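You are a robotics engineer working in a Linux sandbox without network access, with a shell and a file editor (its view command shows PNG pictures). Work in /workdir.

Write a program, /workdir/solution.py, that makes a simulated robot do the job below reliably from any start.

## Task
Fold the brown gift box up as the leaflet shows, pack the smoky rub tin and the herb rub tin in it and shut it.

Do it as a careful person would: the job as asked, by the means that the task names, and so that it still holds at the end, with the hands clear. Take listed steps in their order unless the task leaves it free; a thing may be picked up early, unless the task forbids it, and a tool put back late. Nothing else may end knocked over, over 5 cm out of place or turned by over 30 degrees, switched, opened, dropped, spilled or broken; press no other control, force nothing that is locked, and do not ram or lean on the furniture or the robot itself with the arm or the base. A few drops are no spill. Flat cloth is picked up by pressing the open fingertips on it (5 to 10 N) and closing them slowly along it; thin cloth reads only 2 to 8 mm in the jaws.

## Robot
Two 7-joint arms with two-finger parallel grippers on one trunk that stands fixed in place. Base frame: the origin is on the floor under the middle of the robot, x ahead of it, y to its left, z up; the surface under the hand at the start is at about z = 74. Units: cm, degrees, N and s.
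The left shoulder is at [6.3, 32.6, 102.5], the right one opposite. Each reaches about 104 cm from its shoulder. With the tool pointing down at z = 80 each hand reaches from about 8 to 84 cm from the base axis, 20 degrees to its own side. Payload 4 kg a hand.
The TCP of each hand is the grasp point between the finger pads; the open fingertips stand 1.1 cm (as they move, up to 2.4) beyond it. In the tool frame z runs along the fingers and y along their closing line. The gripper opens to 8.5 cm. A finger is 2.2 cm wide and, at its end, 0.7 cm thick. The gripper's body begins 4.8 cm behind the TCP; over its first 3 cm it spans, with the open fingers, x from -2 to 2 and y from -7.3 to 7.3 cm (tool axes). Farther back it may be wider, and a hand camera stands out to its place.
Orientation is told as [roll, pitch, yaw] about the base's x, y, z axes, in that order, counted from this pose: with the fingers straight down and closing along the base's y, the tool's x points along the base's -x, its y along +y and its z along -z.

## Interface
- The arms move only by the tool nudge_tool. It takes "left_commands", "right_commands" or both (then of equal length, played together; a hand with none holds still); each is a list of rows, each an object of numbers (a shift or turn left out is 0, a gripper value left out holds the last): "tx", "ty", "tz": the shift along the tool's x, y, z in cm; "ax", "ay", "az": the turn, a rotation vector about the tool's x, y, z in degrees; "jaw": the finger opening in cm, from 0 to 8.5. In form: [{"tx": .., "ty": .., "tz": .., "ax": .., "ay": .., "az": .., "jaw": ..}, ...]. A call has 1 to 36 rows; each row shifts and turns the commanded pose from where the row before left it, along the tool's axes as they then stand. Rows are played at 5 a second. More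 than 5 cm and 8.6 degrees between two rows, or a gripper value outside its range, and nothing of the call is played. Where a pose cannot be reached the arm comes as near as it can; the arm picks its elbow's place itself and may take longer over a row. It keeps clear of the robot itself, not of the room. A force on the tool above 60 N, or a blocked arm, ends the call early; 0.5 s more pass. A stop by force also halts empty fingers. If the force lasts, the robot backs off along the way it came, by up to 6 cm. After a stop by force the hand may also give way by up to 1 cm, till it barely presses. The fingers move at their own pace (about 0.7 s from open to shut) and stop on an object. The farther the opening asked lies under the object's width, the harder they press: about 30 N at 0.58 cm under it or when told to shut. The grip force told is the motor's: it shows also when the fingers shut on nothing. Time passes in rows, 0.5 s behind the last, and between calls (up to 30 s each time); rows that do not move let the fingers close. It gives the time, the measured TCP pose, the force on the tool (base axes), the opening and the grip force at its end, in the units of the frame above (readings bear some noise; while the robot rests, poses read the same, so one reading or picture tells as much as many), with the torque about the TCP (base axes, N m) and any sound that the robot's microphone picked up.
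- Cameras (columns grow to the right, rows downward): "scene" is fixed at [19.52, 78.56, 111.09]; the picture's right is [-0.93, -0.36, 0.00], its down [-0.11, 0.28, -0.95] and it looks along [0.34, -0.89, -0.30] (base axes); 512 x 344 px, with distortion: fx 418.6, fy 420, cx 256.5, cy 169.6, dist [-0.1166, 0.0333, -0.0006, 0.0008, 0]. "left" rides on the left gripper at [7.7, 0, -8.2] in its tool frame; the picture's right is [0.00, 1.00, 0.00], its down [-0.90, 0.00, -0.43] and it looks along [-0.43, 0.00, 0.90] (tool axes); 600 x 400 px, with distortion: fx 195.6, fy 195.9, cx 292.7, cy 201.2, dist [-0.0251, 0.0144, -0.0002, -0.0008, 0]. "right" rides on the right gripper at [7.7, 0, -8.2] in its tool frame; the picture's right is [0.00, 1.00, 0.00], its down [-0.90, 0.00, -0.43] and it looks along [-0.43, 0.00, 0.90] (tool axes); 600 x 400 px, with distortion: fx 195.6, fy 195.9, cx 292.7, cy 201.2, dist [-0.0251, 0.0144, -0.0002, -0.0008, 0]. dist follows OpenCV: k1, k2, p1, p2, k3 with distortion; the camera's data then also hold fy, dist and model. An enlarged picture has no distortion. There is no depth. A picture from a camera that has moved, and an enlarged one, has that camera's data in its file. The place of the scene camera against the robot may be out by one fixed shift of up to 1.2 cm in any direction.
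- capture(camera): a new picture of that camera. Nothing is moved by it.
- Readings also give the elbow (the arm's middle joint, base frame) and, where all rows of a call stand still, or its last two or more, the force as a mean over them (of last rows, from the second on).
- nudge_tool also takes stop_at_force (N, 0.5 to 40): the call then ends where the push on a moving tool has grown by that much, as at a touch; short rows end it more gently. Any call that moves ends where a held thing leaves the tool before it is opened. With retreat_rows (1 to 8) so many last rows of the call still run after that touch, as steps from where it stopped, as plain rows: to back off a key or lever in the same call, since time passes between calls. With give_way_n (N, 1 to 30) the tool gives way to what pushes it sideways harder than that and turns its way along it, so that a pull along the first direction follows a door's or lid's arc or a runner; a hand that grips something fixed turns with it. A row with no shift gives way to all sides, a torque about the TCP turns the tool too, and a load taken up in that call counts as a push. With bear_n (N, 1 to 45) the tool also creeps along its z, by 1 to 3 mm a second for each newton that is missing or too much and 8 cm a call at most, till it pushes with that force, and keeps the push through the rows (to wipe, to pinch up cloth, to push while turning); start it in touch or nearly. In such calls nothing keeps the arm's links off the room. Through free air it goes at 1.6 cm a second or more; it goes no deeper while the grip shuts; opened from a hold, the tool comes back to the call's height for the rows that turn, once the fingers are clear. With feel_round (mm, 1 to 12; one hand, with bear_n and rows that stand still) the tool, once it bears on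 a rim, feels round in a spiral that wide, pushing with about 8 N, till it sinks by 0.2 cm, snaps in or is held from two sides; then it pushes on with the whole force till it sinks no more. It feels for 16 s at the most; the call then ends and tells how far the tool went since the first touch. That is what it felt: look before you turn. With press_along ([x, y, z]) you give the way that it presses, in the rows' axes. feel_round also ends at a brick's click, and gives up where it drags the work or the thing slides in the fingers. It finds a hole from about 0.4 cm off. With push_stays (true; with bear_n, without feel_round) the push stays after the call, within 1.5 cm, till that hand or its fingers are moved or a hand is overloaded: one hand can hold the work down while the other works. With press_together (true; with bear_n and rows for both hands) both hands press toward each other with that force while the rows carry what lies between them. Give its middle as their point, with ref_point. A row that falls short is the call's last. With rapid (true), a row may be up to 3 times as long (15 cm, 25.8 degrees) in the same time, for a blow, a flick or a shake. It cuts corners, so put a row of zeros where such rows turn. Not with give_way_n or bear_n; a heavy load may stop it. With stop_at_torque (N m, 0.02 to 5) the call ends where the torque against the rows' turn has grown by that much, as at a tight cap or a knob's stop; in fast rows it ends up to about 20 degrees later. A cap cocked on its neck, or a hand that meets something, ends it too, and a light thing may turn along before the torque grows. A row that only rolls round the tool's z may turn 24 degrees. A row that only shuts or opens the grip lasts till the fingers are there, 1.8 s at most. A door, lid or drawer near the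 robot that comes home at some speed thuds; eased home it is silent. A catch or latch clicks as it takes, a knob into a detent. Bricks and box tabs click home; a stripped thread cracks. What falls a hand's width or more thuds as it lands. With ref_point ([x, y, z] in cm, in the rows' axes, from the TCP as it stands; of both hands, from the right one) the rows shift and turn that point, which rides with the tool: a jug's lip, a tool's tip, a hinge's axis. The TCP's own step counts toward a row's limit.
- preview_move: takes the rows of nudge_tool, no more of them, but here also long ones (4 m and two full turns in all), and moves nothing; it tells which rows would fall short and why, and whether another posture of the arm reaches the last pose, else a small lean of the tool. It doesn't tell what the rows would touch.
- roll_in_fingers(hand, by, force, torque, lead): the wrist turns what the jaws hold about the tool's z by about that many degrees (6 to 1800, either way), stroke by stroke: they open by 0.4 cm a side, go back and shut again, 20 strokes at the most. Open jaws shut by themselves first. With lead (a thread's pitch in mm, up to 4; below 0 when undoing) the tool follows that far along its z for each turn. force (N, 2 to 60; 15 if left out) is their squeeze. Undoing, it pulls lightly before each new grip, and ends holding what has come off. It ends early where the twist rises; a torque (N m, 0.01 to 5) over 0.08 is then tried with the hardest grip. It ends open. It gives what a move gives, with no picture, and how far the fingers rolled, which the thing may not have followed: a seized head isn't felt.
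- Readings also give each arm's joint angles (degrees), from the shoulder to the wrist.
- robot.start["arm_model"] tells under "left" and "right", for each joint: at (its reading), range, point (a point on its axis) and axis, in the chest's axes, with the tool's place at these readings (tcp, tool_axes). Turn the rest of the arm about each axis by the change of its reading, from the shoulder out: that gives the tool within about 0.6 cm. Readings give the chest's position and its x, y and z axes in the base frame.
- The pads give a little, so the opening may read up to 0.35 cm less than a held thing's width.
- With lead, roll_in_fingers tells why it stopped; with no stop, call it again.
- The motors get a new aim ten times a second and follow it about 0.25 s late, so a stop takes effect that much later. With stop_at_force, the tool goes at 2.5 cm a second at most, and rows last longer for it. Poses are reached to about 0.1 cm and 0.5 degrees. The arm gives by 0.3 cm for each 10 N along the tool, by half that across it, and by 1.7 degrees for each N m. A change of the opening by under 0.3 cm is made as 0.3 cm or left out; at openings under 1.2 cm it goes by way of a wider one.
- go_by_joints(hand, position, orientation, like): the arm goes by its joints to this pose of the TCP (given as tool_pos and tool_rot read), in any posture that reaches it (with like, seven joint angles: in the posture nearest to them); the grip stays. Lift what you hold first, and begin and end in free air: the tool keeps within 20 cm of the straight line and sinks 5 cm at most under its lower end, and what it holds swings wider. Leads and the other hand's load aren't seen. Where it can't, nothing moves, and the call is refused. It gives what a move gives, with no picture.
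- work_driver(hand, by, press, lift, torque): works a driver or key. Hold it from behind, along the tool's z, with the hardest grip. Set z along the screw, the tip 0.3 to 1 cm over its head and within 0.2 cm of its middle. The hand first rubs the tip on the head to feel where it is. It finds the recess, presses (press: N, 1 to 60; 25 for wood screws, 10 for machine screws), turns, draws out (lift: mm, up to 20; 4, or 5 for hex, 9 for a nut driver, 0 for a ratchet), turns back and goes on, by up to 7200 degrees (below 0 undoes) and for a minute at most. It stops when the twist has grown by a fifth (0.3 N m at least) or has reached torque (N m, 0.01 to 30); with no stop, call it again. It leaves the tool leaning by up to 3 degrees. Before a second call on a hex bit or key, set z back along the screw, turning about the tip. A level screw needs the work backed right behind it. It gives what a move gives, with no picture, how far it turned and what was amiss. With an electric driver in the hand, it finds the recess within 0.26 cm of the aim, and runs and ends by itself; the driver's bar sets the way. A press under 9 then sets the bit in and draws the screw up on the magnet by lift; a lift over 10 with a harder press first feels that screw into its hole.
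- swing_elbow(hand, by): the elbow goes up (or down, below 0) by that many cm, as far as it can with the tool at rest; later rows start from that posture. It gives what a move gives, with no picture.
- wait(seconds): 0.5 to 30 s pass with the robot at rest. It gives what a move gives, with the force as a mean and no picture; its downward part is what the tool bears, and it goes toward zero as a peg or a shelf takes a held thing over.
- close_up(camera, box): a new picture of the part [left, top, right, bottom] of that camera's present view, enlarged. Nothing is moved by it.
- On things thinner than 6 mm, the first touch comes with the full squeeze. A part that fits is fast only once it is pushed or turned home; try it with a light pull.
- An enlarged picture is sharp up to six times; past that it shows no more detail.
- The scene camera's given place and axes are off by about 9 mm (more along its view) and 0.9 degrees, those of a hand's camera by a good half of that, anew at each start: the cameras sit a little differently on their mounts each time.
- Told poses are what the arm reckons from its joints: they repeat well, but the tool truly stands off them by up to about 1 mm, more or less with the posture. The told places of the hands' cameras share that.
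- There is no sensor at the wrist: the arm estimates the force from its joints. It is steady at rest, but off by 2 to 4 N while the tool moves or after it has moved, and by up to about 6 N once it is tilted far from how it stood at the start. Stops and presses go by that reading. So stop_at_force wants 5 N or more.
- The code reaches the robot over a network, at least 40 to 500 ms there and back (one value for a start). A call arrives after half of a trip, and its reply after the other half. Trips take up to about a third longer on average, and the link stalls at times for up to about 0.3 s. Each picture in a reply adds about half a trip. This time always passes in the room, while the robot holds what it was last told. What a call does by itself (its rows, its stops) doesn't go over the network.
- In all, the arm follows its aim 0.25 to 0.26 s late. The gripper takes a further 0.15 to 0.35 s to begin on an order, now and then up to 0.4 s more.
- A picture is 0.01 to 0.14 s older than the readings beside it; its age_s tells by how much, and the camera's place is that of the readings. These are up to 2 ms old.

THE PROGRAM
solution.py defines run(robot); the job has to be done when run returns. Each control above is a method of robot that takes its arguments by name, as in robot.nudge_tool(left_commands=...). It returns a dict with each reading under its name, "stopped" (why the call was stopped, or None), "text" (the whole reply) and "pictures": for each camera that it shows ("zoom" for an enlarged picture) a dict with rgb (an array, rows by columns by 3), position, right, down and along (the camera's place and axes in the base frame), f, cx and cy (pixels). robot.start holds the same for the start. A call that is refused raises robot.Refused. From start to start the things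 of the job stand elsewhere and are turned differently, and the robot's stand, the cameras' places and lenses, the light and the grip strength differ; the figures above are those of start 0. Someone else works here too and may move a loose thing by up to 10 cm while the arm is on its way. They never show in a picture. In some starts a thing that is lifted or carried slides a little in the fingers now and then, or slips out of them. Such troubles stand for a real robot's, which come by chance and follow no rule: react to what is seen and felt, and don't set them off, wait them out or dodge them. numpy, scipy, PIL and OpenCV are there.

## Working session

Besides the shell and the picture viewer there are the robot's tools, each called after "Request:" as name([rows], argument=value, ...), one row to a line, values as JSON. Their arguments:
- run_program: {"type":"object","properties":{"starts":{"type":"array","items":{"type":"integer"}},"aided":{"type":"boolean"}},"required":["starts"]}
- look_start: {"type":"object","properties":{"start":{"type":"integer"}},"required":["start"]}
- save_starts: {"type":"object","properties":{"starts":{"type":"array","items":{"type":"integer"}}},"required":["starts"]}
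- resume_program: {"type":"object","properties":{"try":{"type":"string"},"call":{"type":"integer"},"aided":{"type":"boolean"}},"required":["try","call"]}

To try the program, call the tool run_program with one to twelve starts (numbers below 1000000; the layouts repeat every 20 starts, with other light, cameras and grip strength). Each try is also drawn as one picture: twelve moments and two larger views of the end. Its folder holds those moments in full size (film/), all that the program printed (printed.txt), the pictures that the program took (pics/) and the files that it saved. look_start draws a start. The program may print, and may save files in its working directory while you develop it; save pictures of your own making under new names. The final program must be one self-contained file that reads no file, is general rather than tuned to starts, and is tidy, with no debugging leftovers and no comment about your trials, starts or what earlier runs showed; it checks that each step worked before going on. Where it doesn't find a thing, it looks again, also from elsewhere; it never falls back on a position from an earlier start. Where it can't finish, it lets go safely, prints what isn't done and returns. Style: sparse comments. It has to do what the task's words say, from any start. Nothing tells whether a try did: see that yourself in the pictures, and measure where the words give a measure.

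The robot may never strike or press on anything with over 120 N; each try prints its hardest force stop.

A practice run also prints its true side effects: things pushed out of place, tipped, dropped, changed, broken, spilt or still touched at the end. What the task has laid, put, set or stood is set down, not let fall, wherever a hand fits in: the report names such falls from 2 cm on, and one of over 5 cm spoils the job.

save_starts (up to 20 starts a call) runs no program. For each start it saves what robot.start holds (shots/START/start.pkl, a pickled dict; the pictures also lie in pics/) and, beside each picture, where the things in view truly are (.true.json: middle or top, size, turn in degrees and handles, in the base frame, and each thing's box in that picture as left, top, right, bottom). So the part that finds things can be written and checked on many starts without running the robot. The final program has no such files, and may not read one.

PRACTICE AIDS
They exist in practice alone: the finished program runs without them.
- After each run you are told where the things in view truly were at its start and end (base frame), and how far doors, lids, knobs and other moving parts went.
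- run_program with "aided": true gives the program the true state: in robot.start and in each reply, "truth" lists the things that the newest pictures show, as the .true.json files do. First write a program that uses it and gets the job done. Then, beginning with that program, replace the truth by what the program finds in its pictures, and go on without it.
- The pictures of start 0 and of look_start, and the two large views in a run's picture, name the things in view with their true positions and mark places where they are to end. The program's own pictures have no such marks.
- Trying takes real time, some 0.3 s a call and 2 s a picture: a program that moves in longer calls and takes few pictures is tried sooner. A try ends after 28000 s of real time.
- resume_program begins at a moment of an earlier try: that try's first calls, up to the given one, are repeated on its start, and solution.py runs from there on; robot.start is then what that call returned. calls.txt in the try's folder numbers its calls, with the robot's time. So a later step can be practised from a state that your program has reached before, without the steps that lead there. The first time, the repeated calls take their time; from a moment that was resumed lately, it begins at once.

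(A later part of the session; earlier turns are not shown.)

Request:
run_program(starts=[117,104,114,115,119,129], aided=true)

```text
start 117: the program ran to its end; ended at 843 s after 303 calls; force stops 0; side effects: none; picture: runs/036_start117/film.png
truly, at the start (base frame, cm): brown gift box middle [43.9, 5.0, 74.1], turned -88.0 degrees; smoky rub tin middle [46.6, 32.0, 75.2], turned -59.0 degrees; brown gift box inside top [44.3, 5.0, 74.3], turned -88.0 degrees; herb rub tin middle [39.4, -22.8, 75.2], turned -53.0 degrees; brown gift box left inner wall middle [43.3, 22.1, 74.1], turned to -0.0 degrees (shut 90.0, open 0.0); brown gift box right inner wall middle [44.4, -12.2, 74.1], turned to -0.0 degrees (shut 90.0, open 0.0); brown gift box left back ear middle [51.3, 15.4, 74.1], turned to 0.0 degrees (shut 90.0, open 0.0); brown gift box left wall top middle [43.4, 19.2, 74.1], turned to -0.0 degrees (shut 90.0, open 0.0); brown gift box right wall top middle [44.3, -9.2, 74.1], turned to -0.0 degrees (shut 90.0, open 0.0); brown gift box left lid wing middle [59.3, 14.6, 74.1], turned to 0.0 degrees (shut 90.0, open 0.0); brown gift box right back ear middle [51.9, -5.0, 74.1], turned to 0.0 degrees (shut 90.0, open 0.0); brown gift box right outer wall middle [44.2, -6.1, 74.1], turned to -0.0 degrees (shut 90.0, open 0.0); brown gift box left outer wall middle [43.5, 16.1, 74.1], turned to -0.0 degrees (shut 90.0, open 0.0); brown gift box right lid wing middle [59.8, -3.7, 74.1], turned to 0.0 degrees (shut 90.0, open 0.0); brown gift box right front ear middle [36.4, -5.5, 74.1], turned to -0.0 degrees (shut 90.0, open 0.0); brown gift box left front ear middle [35.8, 15.0, 74.1], turned to -0.0 degrees (shut 90.0, open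 0.0)
truly, at the end (base frame, cm): brown gift box middle [49.8, -2.2, 74.1], turned -96.0 degrees; smoky rub tin middle [59.1, 32.1, 75.2], turned -59.0 degrees; brown gift box inside top [50.2, -2.3, 74.3], turned -96.0 degrees; herb rub tin middle [33.1, -19.1, 75.2], turned -53.0 degrees; brown gift box right lid wing middle [59.6, -12.5, 82.8], turned to -0.6 degrees (shut 90.0, open 0.0); brown gift box left lid wing middle [61.5, 5.7, 82.8], turned to 0.9 degrees (shut 90.0, open 0.0); brown gift box right inner wall middle [48.8, -11.4, 80.0], turned to 72.3 degrees (shut 90.0, open 0.0); brown gift box right wall top middle [48.5, -13.9, 78.8], turned to 37.3 degrees (shut 90.0, open 0.0); brown gift box tuck flap middle [65.6, -3.9, 88.1], turned to 0.2 degrees (shut 90.0, open 0.0); brown gift box right back ear middle [53.1, -10.4, 77.4], turned to 94.7 degrees (shut 90.0, open 0.0); brown gift box left back ear middle [54.9, 5.9, 77.4], turned to 73.1 degrees (shut 90.0, open 0.0); brown gift box left front ear middle [46.5, 6.3, 77.5], turned to 86.4 degrees (shut 90.0, open 0.0); brown gift box right outer wall middle [48.7, -12.2, 76.3], turned to 51.3 degrees (shut 90.0, open 0.0); brown gift box left inner wall middle [51.6, 14.9, 74.3], turned to 0.7 degrees (shut 90.0, open 0.0); brown gift box lid middle [60.5, -3.4, 82.8], turned to -20.5 degrees (shut 90.0, open 0.0); brown gift box left wall top middle [51.3, 11.9, 74.2], turned to 1.1 degrees (shut 90.0, open 0.0)
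truly, parts that move: brown gift box left inner wall turns from 90 (shut) to 0 (open) degrees: -0 at the start, -0 to 0.7 on the way, 0.7 at the end; brown gift box right inner wall turns from 90 (shut) to 0 (open) degrees: -0 at the start, -0 to 123.5 on the way, 72.3 at the end; brown gift box left back ear turns from 90 (shut) to 0 (open) degrees: 0 at the start, -24.7 to 143.8 on the way, 73.1 at the end; brown gift box left wall top turns from 90 (shut) to 0 (open) degrees: -0 at the start, -0.1 to 1.4 on the way, 1.1 at the end; brown gift box right wall top turns from 90 (shut) to 0 (open) degrees: -0 at the start, -0 to 91.4 on the way, 37.3 at the end; brown gift box left lid wing turns from 90 (shut) to 0 (open) degrees: 0 at the start, 0 to 1.2 on the way, 0.9 at the end; brown gift box right back ear turns from 90 (shut) to 0 (open) degrees: 0 at the start, -24.7 to 163 on the way, 94.7 at the end; brown gift box right outer wall turns from 90 (shut) to 0 (open) degrees: -0 at the start, -0 to 90.5 on the way, 51.3 at the end
Not done, from locking the right side wall on: it did not work in several tries

start 104: the program ran to its end; ended at 349 s after 157 calls; force stops 1, the hardest at 60 N; side effects: none; picture: runs/036_start104/film.png
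truly, at the start (base frame, cm): brown gift box middle [45.7, -3.9, 74.1], turned -39.0 degrees; smoky rub tin middle [49.5, 32.0, 75.2], turned -106.0 degrees; brown gift box inside top [46.0, -3.6, 74.3], turned -39.0 degrees; herb rub tin middle [33.4, -27.2, 75.2], turned 70.0 degrees; brown gift box left lid wing middle [48.6, 14.0, 74.1], turned to 0.0 degrees (shut 90.0, open 0.0); brown gift box lid middle [55.7, 8.2, 74.1], turned to -0.0 degrees (shut 90.0, open 0.0); brown gift box tuck flap middle [60.4, 13.8, 74.1], turned to -0.0 degrees (shut 90.0, open 0.0); brown gift box left back ear middle [42.8, 8.6, 74.1], turned to 0.0 degrees (shut 90.0, open 0.0); brown gift box back wall middle [50.8, 2.2, 74.1], turned to -0.0 degrees (shut 90.0, open 0.0); brown gift box right front ear middle [48.7, -16.4, 74.1], turned to -0.0 degrees (shut 90.0, open 0.0); brown gift box right lid wing middle [62.8, 2.4, 74.1], turned to 0.0 degrees (shut 90.0, open 0.0); brown gift box left outer wall middle [37.2, 3.1, 74.1], turned to -0.0 degrees (shut 90.0, open 0.0); brown gift box left wall top middle [34.8, 5.1, 74.1], turned to -0.0 degrees (shut 90.0, open 0.0); brown gift box right wall top middle [56.7, -12.9, 74.1], turned to -0.0 degrees (shut 90.0, open 0.0); brown gift box right inner wall middle [59.0, -14.8, 74.1], turned to -0.0 degrees (shut 90.0, open 0.0); brown gift box right outer wall middle [54.3, -11.0, 74.1], turned to -0.0 degrees (shut 90.0, open 0.0)
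truly, at the end (base frame, cm): brown gift box middle [44.1, -5.5, 74.1], turned -14.0 degrees; smoky rub tin middle [58.9, 31.8, 75.2], turned -106.0 degrees; brown gift box inside top [44.2, -5.1, 74.3], turned -14.0 degrees; herb rub tin middle [33.4, -27.2, 75.2], turned 70.0 degrees; brown gift box tuck flap middle [48.1, 10.5, 87.6], turned to 1.1 degrees (shut 90.0, open 0.0); brown gift box left lid wing middle [37.9, 7.6, 82.5], turned to 0.1 degrees (shut 90.0, open 0.0); brown gift box lid middle [46.8, 5.3, 82.5], turned to -21.0 degrees (shut 90.0, open 0.0); brown gift box front wall middle [42.4, -12.2, 76.3], turned to 50.7 degrees (shut 90.0, open 0.0); brown gift box right lid wing middle [55.8, 3.1, 82.5], turned to 0.2 degrees (shut 90.0, open 0.0); brown gift box right front ear middle [52.4, -14.6, 76.2], turned to -0.1 degrees (shut 90.0, open 0.0); brown gift box left front ear middle [32.5, -9.7, 76.2], turned to -0.1 degrees (shut 90.0, open 0.0); brown gift box back wall middle [45.7, 0.6, 76.6], turned to 64.0 degrees (shut 90.0, open 0.0); brown gift box left back ear middle [35.8, 3.3, 76.4], turned to -7.6 degrees (shut 90.0, open 0.0); brown gift box right outer wall middle [54.9, -8.2, 74.2], turned to 0.3 degrees (shut 90.0, open 0.0); brown gift box right wall top middle [57.9, -9.0, 74.2], turned to -0.2 degrees (shut 90.0, open 0.0); brown gift box right back ear middle [55.6, -1.7, 76.4], turned to -7.6 degrees (shut 90.0, open 0.0)
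truly, parts that move: brown gift box left lid wing turns from 90 (shut) to 0 (open) degrees: 0 at the start, 0 to 0.2 on the way, 0.1 at the end; brown gift box lid turns from 90 (shut) to 0 (open) degrees: -0 at the start, -40.9 to 25.3 on the way, -21 at the end; brown gift box tuck flap turns from 90 (shut) to 0 (open) degrees: -0 at the start, -9.3 to 2.7 on the way, 1.1 at the end; brown gift box left back ear turns from 90 (shut) to 0 (open) degrees: 0 at the start, -24.3 to 0.4 on the way, -7.6 at the end; brown gift box back wall turns from 90 (shut) to 0 (open) degrees: -0 at the start, -0 to 148.6 on the way, 64 at the end; brown gift box right front ear turns from 90 (shut) to 0 (open) degrees: -0 at the start, -0.1 to 0.2 on the way, -0.1 at the end; brown gift box right lid wing turns from 90 (shut) to 0 (open) degrees: 0 at the start, 0 to 0.2 on the way, 0.2 at the end; brown gift box left outer wall turns from 90 (shut) to 0 (open) degrees: -0 at the start, -0 to 0.7 on the way, 0.6 at the end
Trying again: the arm was stopped: stopped in row 3 (left hand): the force on the tool passed its limit at 60 N (the readings are from after the stop); the commanded pose is now the measured one
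Trying again: the card is not in the left hand
Trying again: the card is not in the left hand
Trying again: the card is not in the left hand
Not done, from folding the back wall on: it did not work in several tries

start 114: the program ran to its end; ended at 377 s after 160 calls; force stops 0; side effects: none; picture: runs/036_start114/film.png
truly, at the start (base frame, cm): brown gift box middle [34.9, 15.3, 74.1], turned -124.0 degrees; smoky rub tin middle [27.2, 30.3, 75.2], turned 44.0 degrees; brown gift box inside top [35.2, 15.1, 74.3], turned -124.0 degrees; herb rub tin middle [38.5, -12.1, 75.2], turned 157.0 degrees; brown gift box right lid wing middle [42.8, -1.1, 74.1], turned to 0.0 degrees (shut 90.0, open 0.0); brown gift box tuck flap middle [54.0, 2.5, 74.1], turned to -0.0 degrees (shut 90.0, open 0.0); brown gift box lid middle [47.9, 6.6, 74.1], turned to -0.0 degrees (shut 90.0, open 0.0); brown gift box right back ear middle [35.6, 2.5, 74.1], turned to 0.0 degrees (shut 90.0, open 0.0); brown gift box back wall middle [41.4, 10.9, 74.1], turned to -0.0 degrees (shut 90.0, open 0.0); brown gift box left lid wing middle [53.0, 14.2, 74.1], turned to 0.0 degrees (shut 90.0, open 0.0); brown gift box right outer wall middle [28.7, 6.1, 74.1], turned to -0.0 degrees (shut 90.0, open 0.0); brown gift box right wall top middle [27.0, 3.5, 74.1], turned to -0.0 degrees (shut 90.0, open 0.0); brown gift box right inner wall middle [25.3, 1.0, 74.1], turned to -0.0 degrees (shut 90.0, open 0.0); brown gift box left back ear middle [47.0, 19.5, 74.1], turned to 0.0 degrees (shut 90.0, open 0.0); gift box leaflet middle [77.2, -2.3, 87.3], turned -83.0 degrees; brown gift box left inner wall middle [44.5, 29.6, 74.1], turned to -0.0 degrees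 (shut 90.0, open 0.0)
truly, at the end (base frame, cm): brown gift box middle [34.9, 15.3, 74.1], turned -124.0 degrees; smoky rub tin middle [36.0, 41.0, 75.2], turned 44.0 degrees; brown gift box inside top [35.2, 15.1, 74.3], turned -124.0 degrees; herb rub tin middle [37.1, -42.9, 75.2], turned 158.0 degrees; brown gift box left front ear middle [34.1, 28.1, 74.1], turned to -0.0 degrees (shut 90.0, open 0.0); brown gift box left wall top middle [42.8, 27.1, 74.1], turned to -0.0 degrees (shut 90.0, open 0.0); brown gift box left inner wall middle [44.5, 29.6, 74.1], turned to -0.0 degrees (shut 90.0, open 0.0); brown gift box left outer wall middle [41.1, 24.5, 74.1], turned to -0.0 degrees (shut 90.0, open 0.0); brown gift box front wall middle [28.4, 19.7, 74.1], turned to 0.0 degrees (shut 90.0, open 0.0); brown gift box right lid wing middle [42.8, -1.1, 74.1], turned to 0.0 degrees (shut 90.0, open 0.0); brown gift box left back ear middle [47.0, 19.5, 74.1], turned to 0.0 degrees (shut 90.0, open 0.0); brown gift box right back ear middle [35.6, 2.5, 74.1], turned to 0.0 degrees (shut 90.0, open 0.0); brown gift box right wall top middle [27.0, 3.5, 74.1], turned to -0.0 degrees (shut 90.0, open 0.0); brown gift box right inner wall middle [25.3, 1.0, 74.1], turned to -0.0 degrees (shut 90.0, open 0.0); brown gift box right outer wall middle [28.7, 6.1, 74.1], turned to -0.0 degrees (shut 90.0, open 0.0); brown gift box lid middle [47.9, 6.6, 74.1], turned to -0.0 degrees (shut 90.0, open 0.0)
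truly, parts that move: brown gift box right lid wing turns from 90 (shut) to 0 (open) degrees: 0 at the start, 0 to 0 on the way, 0 at the end; brown gift box tuck flap turns from 90 (shut) to 0 (open) degrees: -0 at the start, -0 to -0 on the way, -0 at the end; brown gift box lid turns from 90 (shut) to 0 (open) degrees: -0 at the start, -0 to -0 on the way, -0 at the end; brown gift box right back ear turns from 90 (shut) to 0 (open) degrees: 0 at the start, 0 to 0 on the way, 0 at the end; brown gift box back wall turns from 90 (shut) to 0 (open) degrees: -0 at the start, -0 to -0 on the way, -0 at the end; brown gift box left lid wing turns from 90 (shut) to 0 (open) degrees: 0 at the start, 0 to 0 on the way, 0 at the end; brown gift box right outer wall turns from 90 (shut) to 0 (open) degrees: -0 at the start, -0 to -0 on the way, -0 at the end; brown gift box right wall top turns from 90 (shut) to 0 (open) degrees: -0 at the start, -0 to -0 on the way, -0 at the end
Trying again: the card is not in the left hand
Trying again: the card is not in the left hand
Trying again: the card is not in the left hand
Trying again: the card is not in the left hand
Not done, from folding the front wall on: it did not work in several tries

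start 115: the program ran to its end; ended at 278 s after 122 calls; force stops 0; side effects: none; picture: runs/036_start115/film.png
truly, at the start (base frame, cm): brown gift box middle [56.6, 11.6, 74.1], turned -126.0 degrees; smoky rub tin middle [29.2, 16.6, 75.2], turned -115.0 degrees; brown gift box inside top [56.9, 11.4, 74.3], turned -126.0 degrees; herb rub tin middle [72.3, -23.8, 75.2], turned -10.0 degrees; brown gift box right inner wall middle [46.4, -2.2, 74.1], turned to -0.0 degrees (shut 90.0, open 0.0); brown gift box front wall middle [50.2, 16.3, 74.1], turned to 0.0 degrees (shut 90.0, open 0.0); brown gift box left front ear middle [56.4, 24.4, 74.1], turned to -0.0 degrees (shut 90.0, open 0.0); brown gift box right back ear middle [56.7, -1.2, 74.1], turned to 0.0 degrees (shut 90.0, open 0.0); brown gift box right lid wing middle [63.8, -5.1, 74.1], turned to 0.0 degrees (shut 90.0, open 0.0); brown gift box right wall top middle [48.2, 0.2, 74.1], turned to -0.0 degrees (shut 90.0, open 0.0); brown gift box left outer wall middle [63.2, 20.5, 74.1], turned to -0.0 degrees (shut 90.0, open 0.0); brown gift box right outer wall middle [50.0, 2.7, 74.1], turned to -0.0 degrees (shut 90.0, open 0.0); brown gift box right front ear middle [44.3, 8.0, 74.1], turned to -0.0 degrees (shut 90.0, open 0.0); brown gift box left wall top middle [65.0, 23.0, 74.1], turned to -0.0 degrees (shut 90.0, open 0.0); brown gift box left inner wall middle [66.8, 25.4, 74.1], turned to -0.0 degrees (shut 90.0, open 0.0); brown gift box back wall middle [62.9, 6.9, 74.1], turned to -0.0 degrees (shut 90.0, open 0.0)
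truly, at the end (base frame, cm): brown gift box middle [44.0, 6.1, 74.2], turned -167.0 degrees; smoky rub tin middle [29.2, 16.6, 75.2], turned -115.0 degrees; brown gift box inside top [44.1, 5.7, 74.3], turned -167.0 degrees; herb rub tin middle [72.3, -23.8, 75.2], turned -10.0 degrees; brown gift box tuck flap middle [47.7, -10.0, 87.6], turned to 0.2 degrees (shut 90.0, open 0.0); brown gift box right lid wing middle [37.6, -6.9, 82.6], turned to 0.0 degrees (shut 90.0, open 0.0); brown gift box lid middle [46.5, -4.8, 82.5], turned to -21.4 degrees (shut 90.0, open 0.0); brown gift box front wall middle [42.5, 12.8, 76.3], turned to 50.6 degrees (shut 90.0, open 0.0); brown gift box left front ear middle [52.5, 15.0, 76.2], turned to -0.1 degrees (shut 90.0, open 0.0); brown gift box left lid wing middle [55.5, -2.8, 82.6], turned to 0.2 degrees (shut 90.0, open 0.0); brown gift box right front ear middle [32.5, 10.4, 76.2], turned to -0.1 degrees (shut 90.0, open 0.0); brown gift box back wall middle [45.4, -0.1, 76.6], turned to 64.7 degrees (shut 90.0, open 0.0); brown gift box right back ear middle [35.6, -2.7, 76.3], turned to -11.8 degrees (shut 90.0, open 0.0); brown gift box left outer wall middle [54.8, 8.5, 74.2], turned to 0.3 degrees (shut 90.0, open 0.0); brown gift box left wall top middle [57.8, 9.2, 74.2], turned to -0.2 degrees (shut 90.0, open 0.0); brown gift box left back ear middle [55.4, 2.0, 76.4], turned to -7.9 degrees (shut 90.0, open 0.0)
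truly, parts that move: brown gift box right inner wall turns from 90 (shut) to 0 (open) degrees: -0 at the start, -0.1 to -0 on the way, -0.1 at the end; brown gift box front wall turns from 90 (shut) to 0 (open) degrees: 0 at the start, 0 to 87.6 on the way, 50.6 at the end; brown gift box left front ear turns from 90 (shut) to 0 (open) degrees: -0 at the start, -0.1 to -0 on the way, -0.1 at the end; brown gift box right back ear turns from 90 (shut) to 0 (open) degrees: 0 at the start, -24.5 to 0 on the way, -11.8 at the end; brown gift box right lid wing turns from 90 (shut) to 0 (open) degrees: 0 at the start, 0 to 0 on the way, 0 at the end; brown gift box right wall top turns from 90 (shut) to 0 (open) degrees: -0 at the start, -0.2 to -0 on the way, -0.2 at the end; brown gift box left outer wall turns from 90 (shut) to 0 (open) degrees: -0 at the start, -0.6 to 1.1 on the way, 0.3 at the end; brown gift box right outer wall turns from 90 (shut) to 0 (open) degrees: -0 at the start, -1 to 0.9 on the way, -0.2 at the end
Trying again: the card is not in the right hand
Trying again: the card is not in the right hand
Trying again: the card is not in the right hand
Not done, from folding the back wall on: it did not work in several tries

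start 119: the program ran to its end; ended at 104 s after 50 calls; force stops 0; side effects: none; picture: runs/036_start119/film.png
truly, at the start (base frame, cm): brown gift box middle [40.8, -17.5, 74.1], turned -56.0 degrees; smoky rub tin middle [29.0, 22.1, 75.2], turned -92.0 degrees; brown gift box inside top [41.1, -17.3, 74.3], turned -56.0 degrees; herb rub tin middle [28.7, -41.3, 75.2], turned 79.0 degrees; brown gift box left back ear middle [41.6, -4.7, 74.1], turned to 0.0 degrees (shut 90.0, open 0.0); brown gift box left wall top middle [32.9, -5.7, 74.1], turned to -0.0 degrees (shut 90.0, open 0.0); brown gift box left inner wall middle [31.3, -3.2, 74.1], turned to -0.0 degrees (shut 90.0, open 0.0); brown gift box left outer wall middle [34.6, -8.3, 74.1], turned to -0.0 degrees (shut 90.0, open 0.0); brown gift box right inner wall middle [50.4, -31.8, 74.1], turned to -0.0 degrees (shut 90.0, open 0.0); brown gift box left lid wing middle [48.7, -1.1, 74.1], turned to 0.0 degrees (shut 90.0, open 0.0); brown gift box right wall top middle [48.7, -29.3, 74.1], turned to -0.0 degrees (shut 90.0, open 0.0); brown gift box right front ear middle [40.0, -30.3, 74.1], turned to -0.0 degrees (shut 90.0, open 0.0); brown gift box left front ear middle [28.7, -13.3, 74.1], turned to -0.0 degrees (shut 90.0, open 0.0); brown gift box right outer wall middle [47.0, -26.7, 74.1], turned to -0.0 degrees (shut 90.0, open 0.0); brown gift box back wall middle [47.4, -13.1, 74.1], turned to -0.0 degrees (shut 90.0, open 0.0); brown gift box lid middle [53.8, -8.8, 74.1], turned to -0.0 degrees (shut 90.0, open 0.0)
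truly, at the end (base frame, cm): brown gift box middle [40.8, -17.5, 74.1], turned -56.0 degrees; smoky rub tin middle [61.2, 21.8, 75.2], turned -92.0 degrees; brown gift box inside top [41.1, -17.3, 74.3], turned -56.0 degrees; herb rub tin middle [28.7, -41.3, 75.2], turned 79.0 degrees; brown gift box right front ear middle [40.0, -30.3, 74.1], turned to -0.0 degrees (shut 90.0, open 0.0); brown gift box left lid wing middle [48.7, -1.1, 74.1], turned to 0.0 degrees (shut 90.0, open 0.0); brown gift box left back ear middle [41.6, -4.7, 74.1], turned to 0.0 degrees (shut 90.0, open 0.0); brown gift box right wall top middle [48.7, -29.3, 74.1], turned to -0.0 degrees (shut 90.0, open 0.0); brown gift box right inner wall middle [50.4, -31.8, 74.1], turned to -0.0 degrees (shut 90.0, open 0.0); brown gift box right outer wall middle [47.0, -26.7, 74.1], turned to -0.0 degrees (shut 90.0, open 0.0); brown gift box left wall top middle [32.9, -5.7, 74.1], turned to -0.0 degrees (shut 90.0, open 0.0); brown gift box left inner wall middle [31.3, -3.2, 74.1], turned to -0.0 degrees (shut 90.0, open 0.0); brown gift box left outer wall middle [34.6, -8.3, 74.1], turned to -0.0 degrees (shut 90.0, open 0.0); brown gift box front wall middle [34.3, -21.9, 74.1], turned to 0.0 degrees (shut 90.0, open 0.0); brown gift box lid middle [53.8, -8.8, 74.1], turned to -0.0 degrees (shut 90.0, open 0.0); brown gift box right back ear middle [52.9, -21.7, 74.1], turned to 0.0 degrees (shut 90.0, open 0.0)
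truly, parts that move: brown gift box left back ear turns from 90 (shut) to 0 (open) degrees: 0 at the start, 0 to 0 on the way, 0 at the end; brown gift box left wall top turns from 90 (shut) to 0 (open) degrees: -0 at the start, -0 to -0 on the way, -0 at the end; brown gift box left inner wall turns from 90 (shut) to 0 (open) degrees: -0 at the start, -0 to -0 on the way, -0 at the end; brown gift box left outer wall turns from 90 (shut) to 0 (open) degrees: -0 at the start, -0 to -0 on the way, -0 at the end; brown gift box right inner wall turns from 90 (shut) to 0 (open) degrees: -0 at the start, -0 to -0 on the way, -0 at the end; brown gift box left lid wing turns from 90 (shut) to 0 (open) degrees: 0 at the start, 0 to 0 on the way, 0 at the end; brown gift box right wall top turns from 90 (shut) to 0 (open) degrees: -0 at the start, -0 to -0 on the way, -0 at the end; brown gift box right front ear turns from 90 (shut) to 0 (open) degrees: -0 at the start, -0 to -0 on the way, -0 at the end
Trying again: it found no way there; nothing moved
Trying again: it found no way there; nothing moved
Trying again: it found no way there; nothing moved
Trying again: it found no way there; nothing moved
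Not done, from folding the front wall on: it did not work in several tries

start 129: the program ran to its end; ended at 84 s after 49 calls; force stops 0; side effects: none; picture: runs/036_start129/film.png
truly, at the start (base frame, cm): brown gift box middle [43.1, -1.9, 74.1], turned 179.0 degrees; smoky rub tin middle [55.9, 13.4, 75.2], turned 132.0 degrees; brown gift box inside top [43.1, -2.3, 74.3], turned 179.0 degrees; herb rub tin middle [40.1, -45.0, 75.2], turned -117.0 degrees; brown gift box tuck flap middle [42.6, -24.9, 74.1], turned to -0.0 degrees (shut 90.0, open 0.0); brown gift box front wall middle [43.2, 6.0, 74.1], turned to 0.0 degrees (shut 90.0, open 0.0); brown gift box left front ear middle [53.5, 5.7, 74.1], turned to -0.0 degrees (shut 90.0, open 0.0); brown gift box left lid wing middle [52.0, -17.7, 74.1], turned to 0.0 degrees (shut 90.0, open 0.0); brown gift box right front ear middle [33.0, 6.1, 74.1], turned to -0.0 degrees (shut 90.0, open 0.0); brown gift box left outer wall middle [54.2, -2.1, 74.1], turned to -0.0 degrees (shut 90.0, open 0.0); brown gift box lid middle [42.8, -17.5, 74.1], turned to -0.0 degrees (shut 90.0, open 0.0); brown gift box left wall top middle [57.3, -2.1, 74.1], turned to -0.0 degrees (shut 90.0, open 0.0); brown gift box right outer wall middle [32.0, -1.6, 74.1], turned to -0.0 degrees (shut 90.0, open 0.0); brown gift box back wall middle [42.9, -9.8, 74.1], turned to -0.0 degrees (shut 90.0, open 0.0); brown gift box left inner wall middle [60.3, -2.2, 74.1], turned to -0.0 degrees (shut 90.0, open 0.0); brown gift box right wall top middle [28.9, -1.6, 74.1], turned to -0.0 degrees (shut 90.0, open 0.0)
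truly, at the end (base frame, cm): brown gift box middle [43.1, -1.9, 74.1], turned 179.0 degrees; smoky rub tin middle [65.1, 21.0, 75.2], turned 131.0 degrees; brown gift box inside top [43.1, -2.3, 74.3], turned 179.0 degrees; herb rub tin middle [40.1, -45.0, 75.2], turned -117.0 degrees; brown gift box tuck flap middle [42.6, -24.9, 74.1], turned to -0.0 degrees (shut 90.0, open 0.0); brown gift box lid middle [42.8, -17.5, 74.1], turned to -0.0 degrees (shut 90.0, open 0.0); brown gift box front wall middle [43.2, 6.0, 74.1], turned to 0.0 degrees (shut 90.0, open 0.0); brown gift box left lid wing middle [52.0, -17.7, 74.1], turned to 0.0 degrees (shut 90.0, open 0.0); brown gift box right lid wing middle [33.6, -17.4, 74.1], turned to 0.0 degrees (shut 90.0, open 0.0); brown gift box right front ear middle [33.0, 6.1, 74.1], turned to -0.0 degrees (shut 90.0, open 0.0); brown gift box left front ear middle [53.5, 5.7, 74.1], turned to -0.0 degrees (shut 90.0, open 0.0); brown gift box back wall middle [42.9, -9.8, 74.1], turned to -0.0 degrees (shut 90.0, open 0.0); brown gift box left back ear middle [53.2, -9.8, 74.1], turned to 0.0 degrees (shut 90.0, open 0.0); brown gift box right back ear middle [32.7, -9.4, 74.1], turned to 0.0 degrees (shut 90.0, open 0.0); brown gift box right outer wall middle [32.0, -1.6, 74.1], turned to -0.0 degrees (shut 90.0, open 0.0); brown gift box left outer wall middle [54.2, -2.1, 74.1], turned to -0.0 degrees (shut 90.0, open 0.0)
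truly, parts that move: brown gift box tuck flap turns from 90 (shut) to 0 (open) degrees: -0 at the start, -0 to -0 on the way, -0 at the end; brown gift box front wall turns from 90 (shut) to 0 (open) degrees: 0 at the start, 0 to 0 on the way, 0 at the end; brown gift box left front ear turns from 90 (shut) to 0 (open) degrees: -0 at the start, -0 to -0 on the way, -0 at the end; brown gift box left lid wing turns from 90 (shut) to 0 (open) degrees: 0 at the start, 0 to 0 on the way, 0 at the end; brown gift box right front ear turns from 90 (shut) to 0 (open) degrees: -0 at the start, -0 to -0 on the way, -0 at the end; brown gift box left outer wall turns from 90 (shut) to 0 (open) degrees: -0 at the start, -0 to -0 on the way, -0 at the end; brown gift box lid turns from 90 (shut) to 0 (open) degrees: -0 at the start, -0 to -0 on the way, -0 at the end; brown gift box left wall top turns from 90 (shut) to 0 (open) degrees: -0 at the start, -0 to -0 on the way, -0 at the end
Trying again: it found no way there; nothing moved
Trying again: it found no way there; nothing moved
Trying again: it found no way there; nothing moved
Trying again: it found no way there; nothing moved
Not done, from folding the front wall on: it did not work in several tries
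```

```bash
cd /workdir; ls; wc -l src/*.py dev/*.py
```

```text
dev
pics
runs
shots
solution.py
src
start0
tmp
   285 src/a_core.py
    83 src/b_card.py
   234 src/c_eyes.py
   122 src/d_moves.py
    78 src/e_sides.py
   155 src/f_lid.py
   147 src/g_plan.py
   352 src/h_job.py
   161 dev/aid.py
    26 dev/e1.py
    32 dev/e2.py
    51 dev/e3.py
    19 dev/e4.py
    15 dev/e5.py
    25 dev/fake.py
    25 dev/ik.py
   113 dev/lib.py
    10 dev/loc.py
     1 dev/over.py
    15 dev/sheet.py
   229 dev/sim.py
   221 dev/sim_old.py
    14 dev/smoke.py
    41 dev/st1.py
    62 dev/st2.py
    49 dev/st3.py
    71 dev/st4.py
    21 dev/vis.py
    25 dev/x1.py
    31 dev/x2.py
    16 dev/x3.py
    15 dev/x4.py
    13 dev/x5.py
    13 dev/x6.py
  2770 total
```

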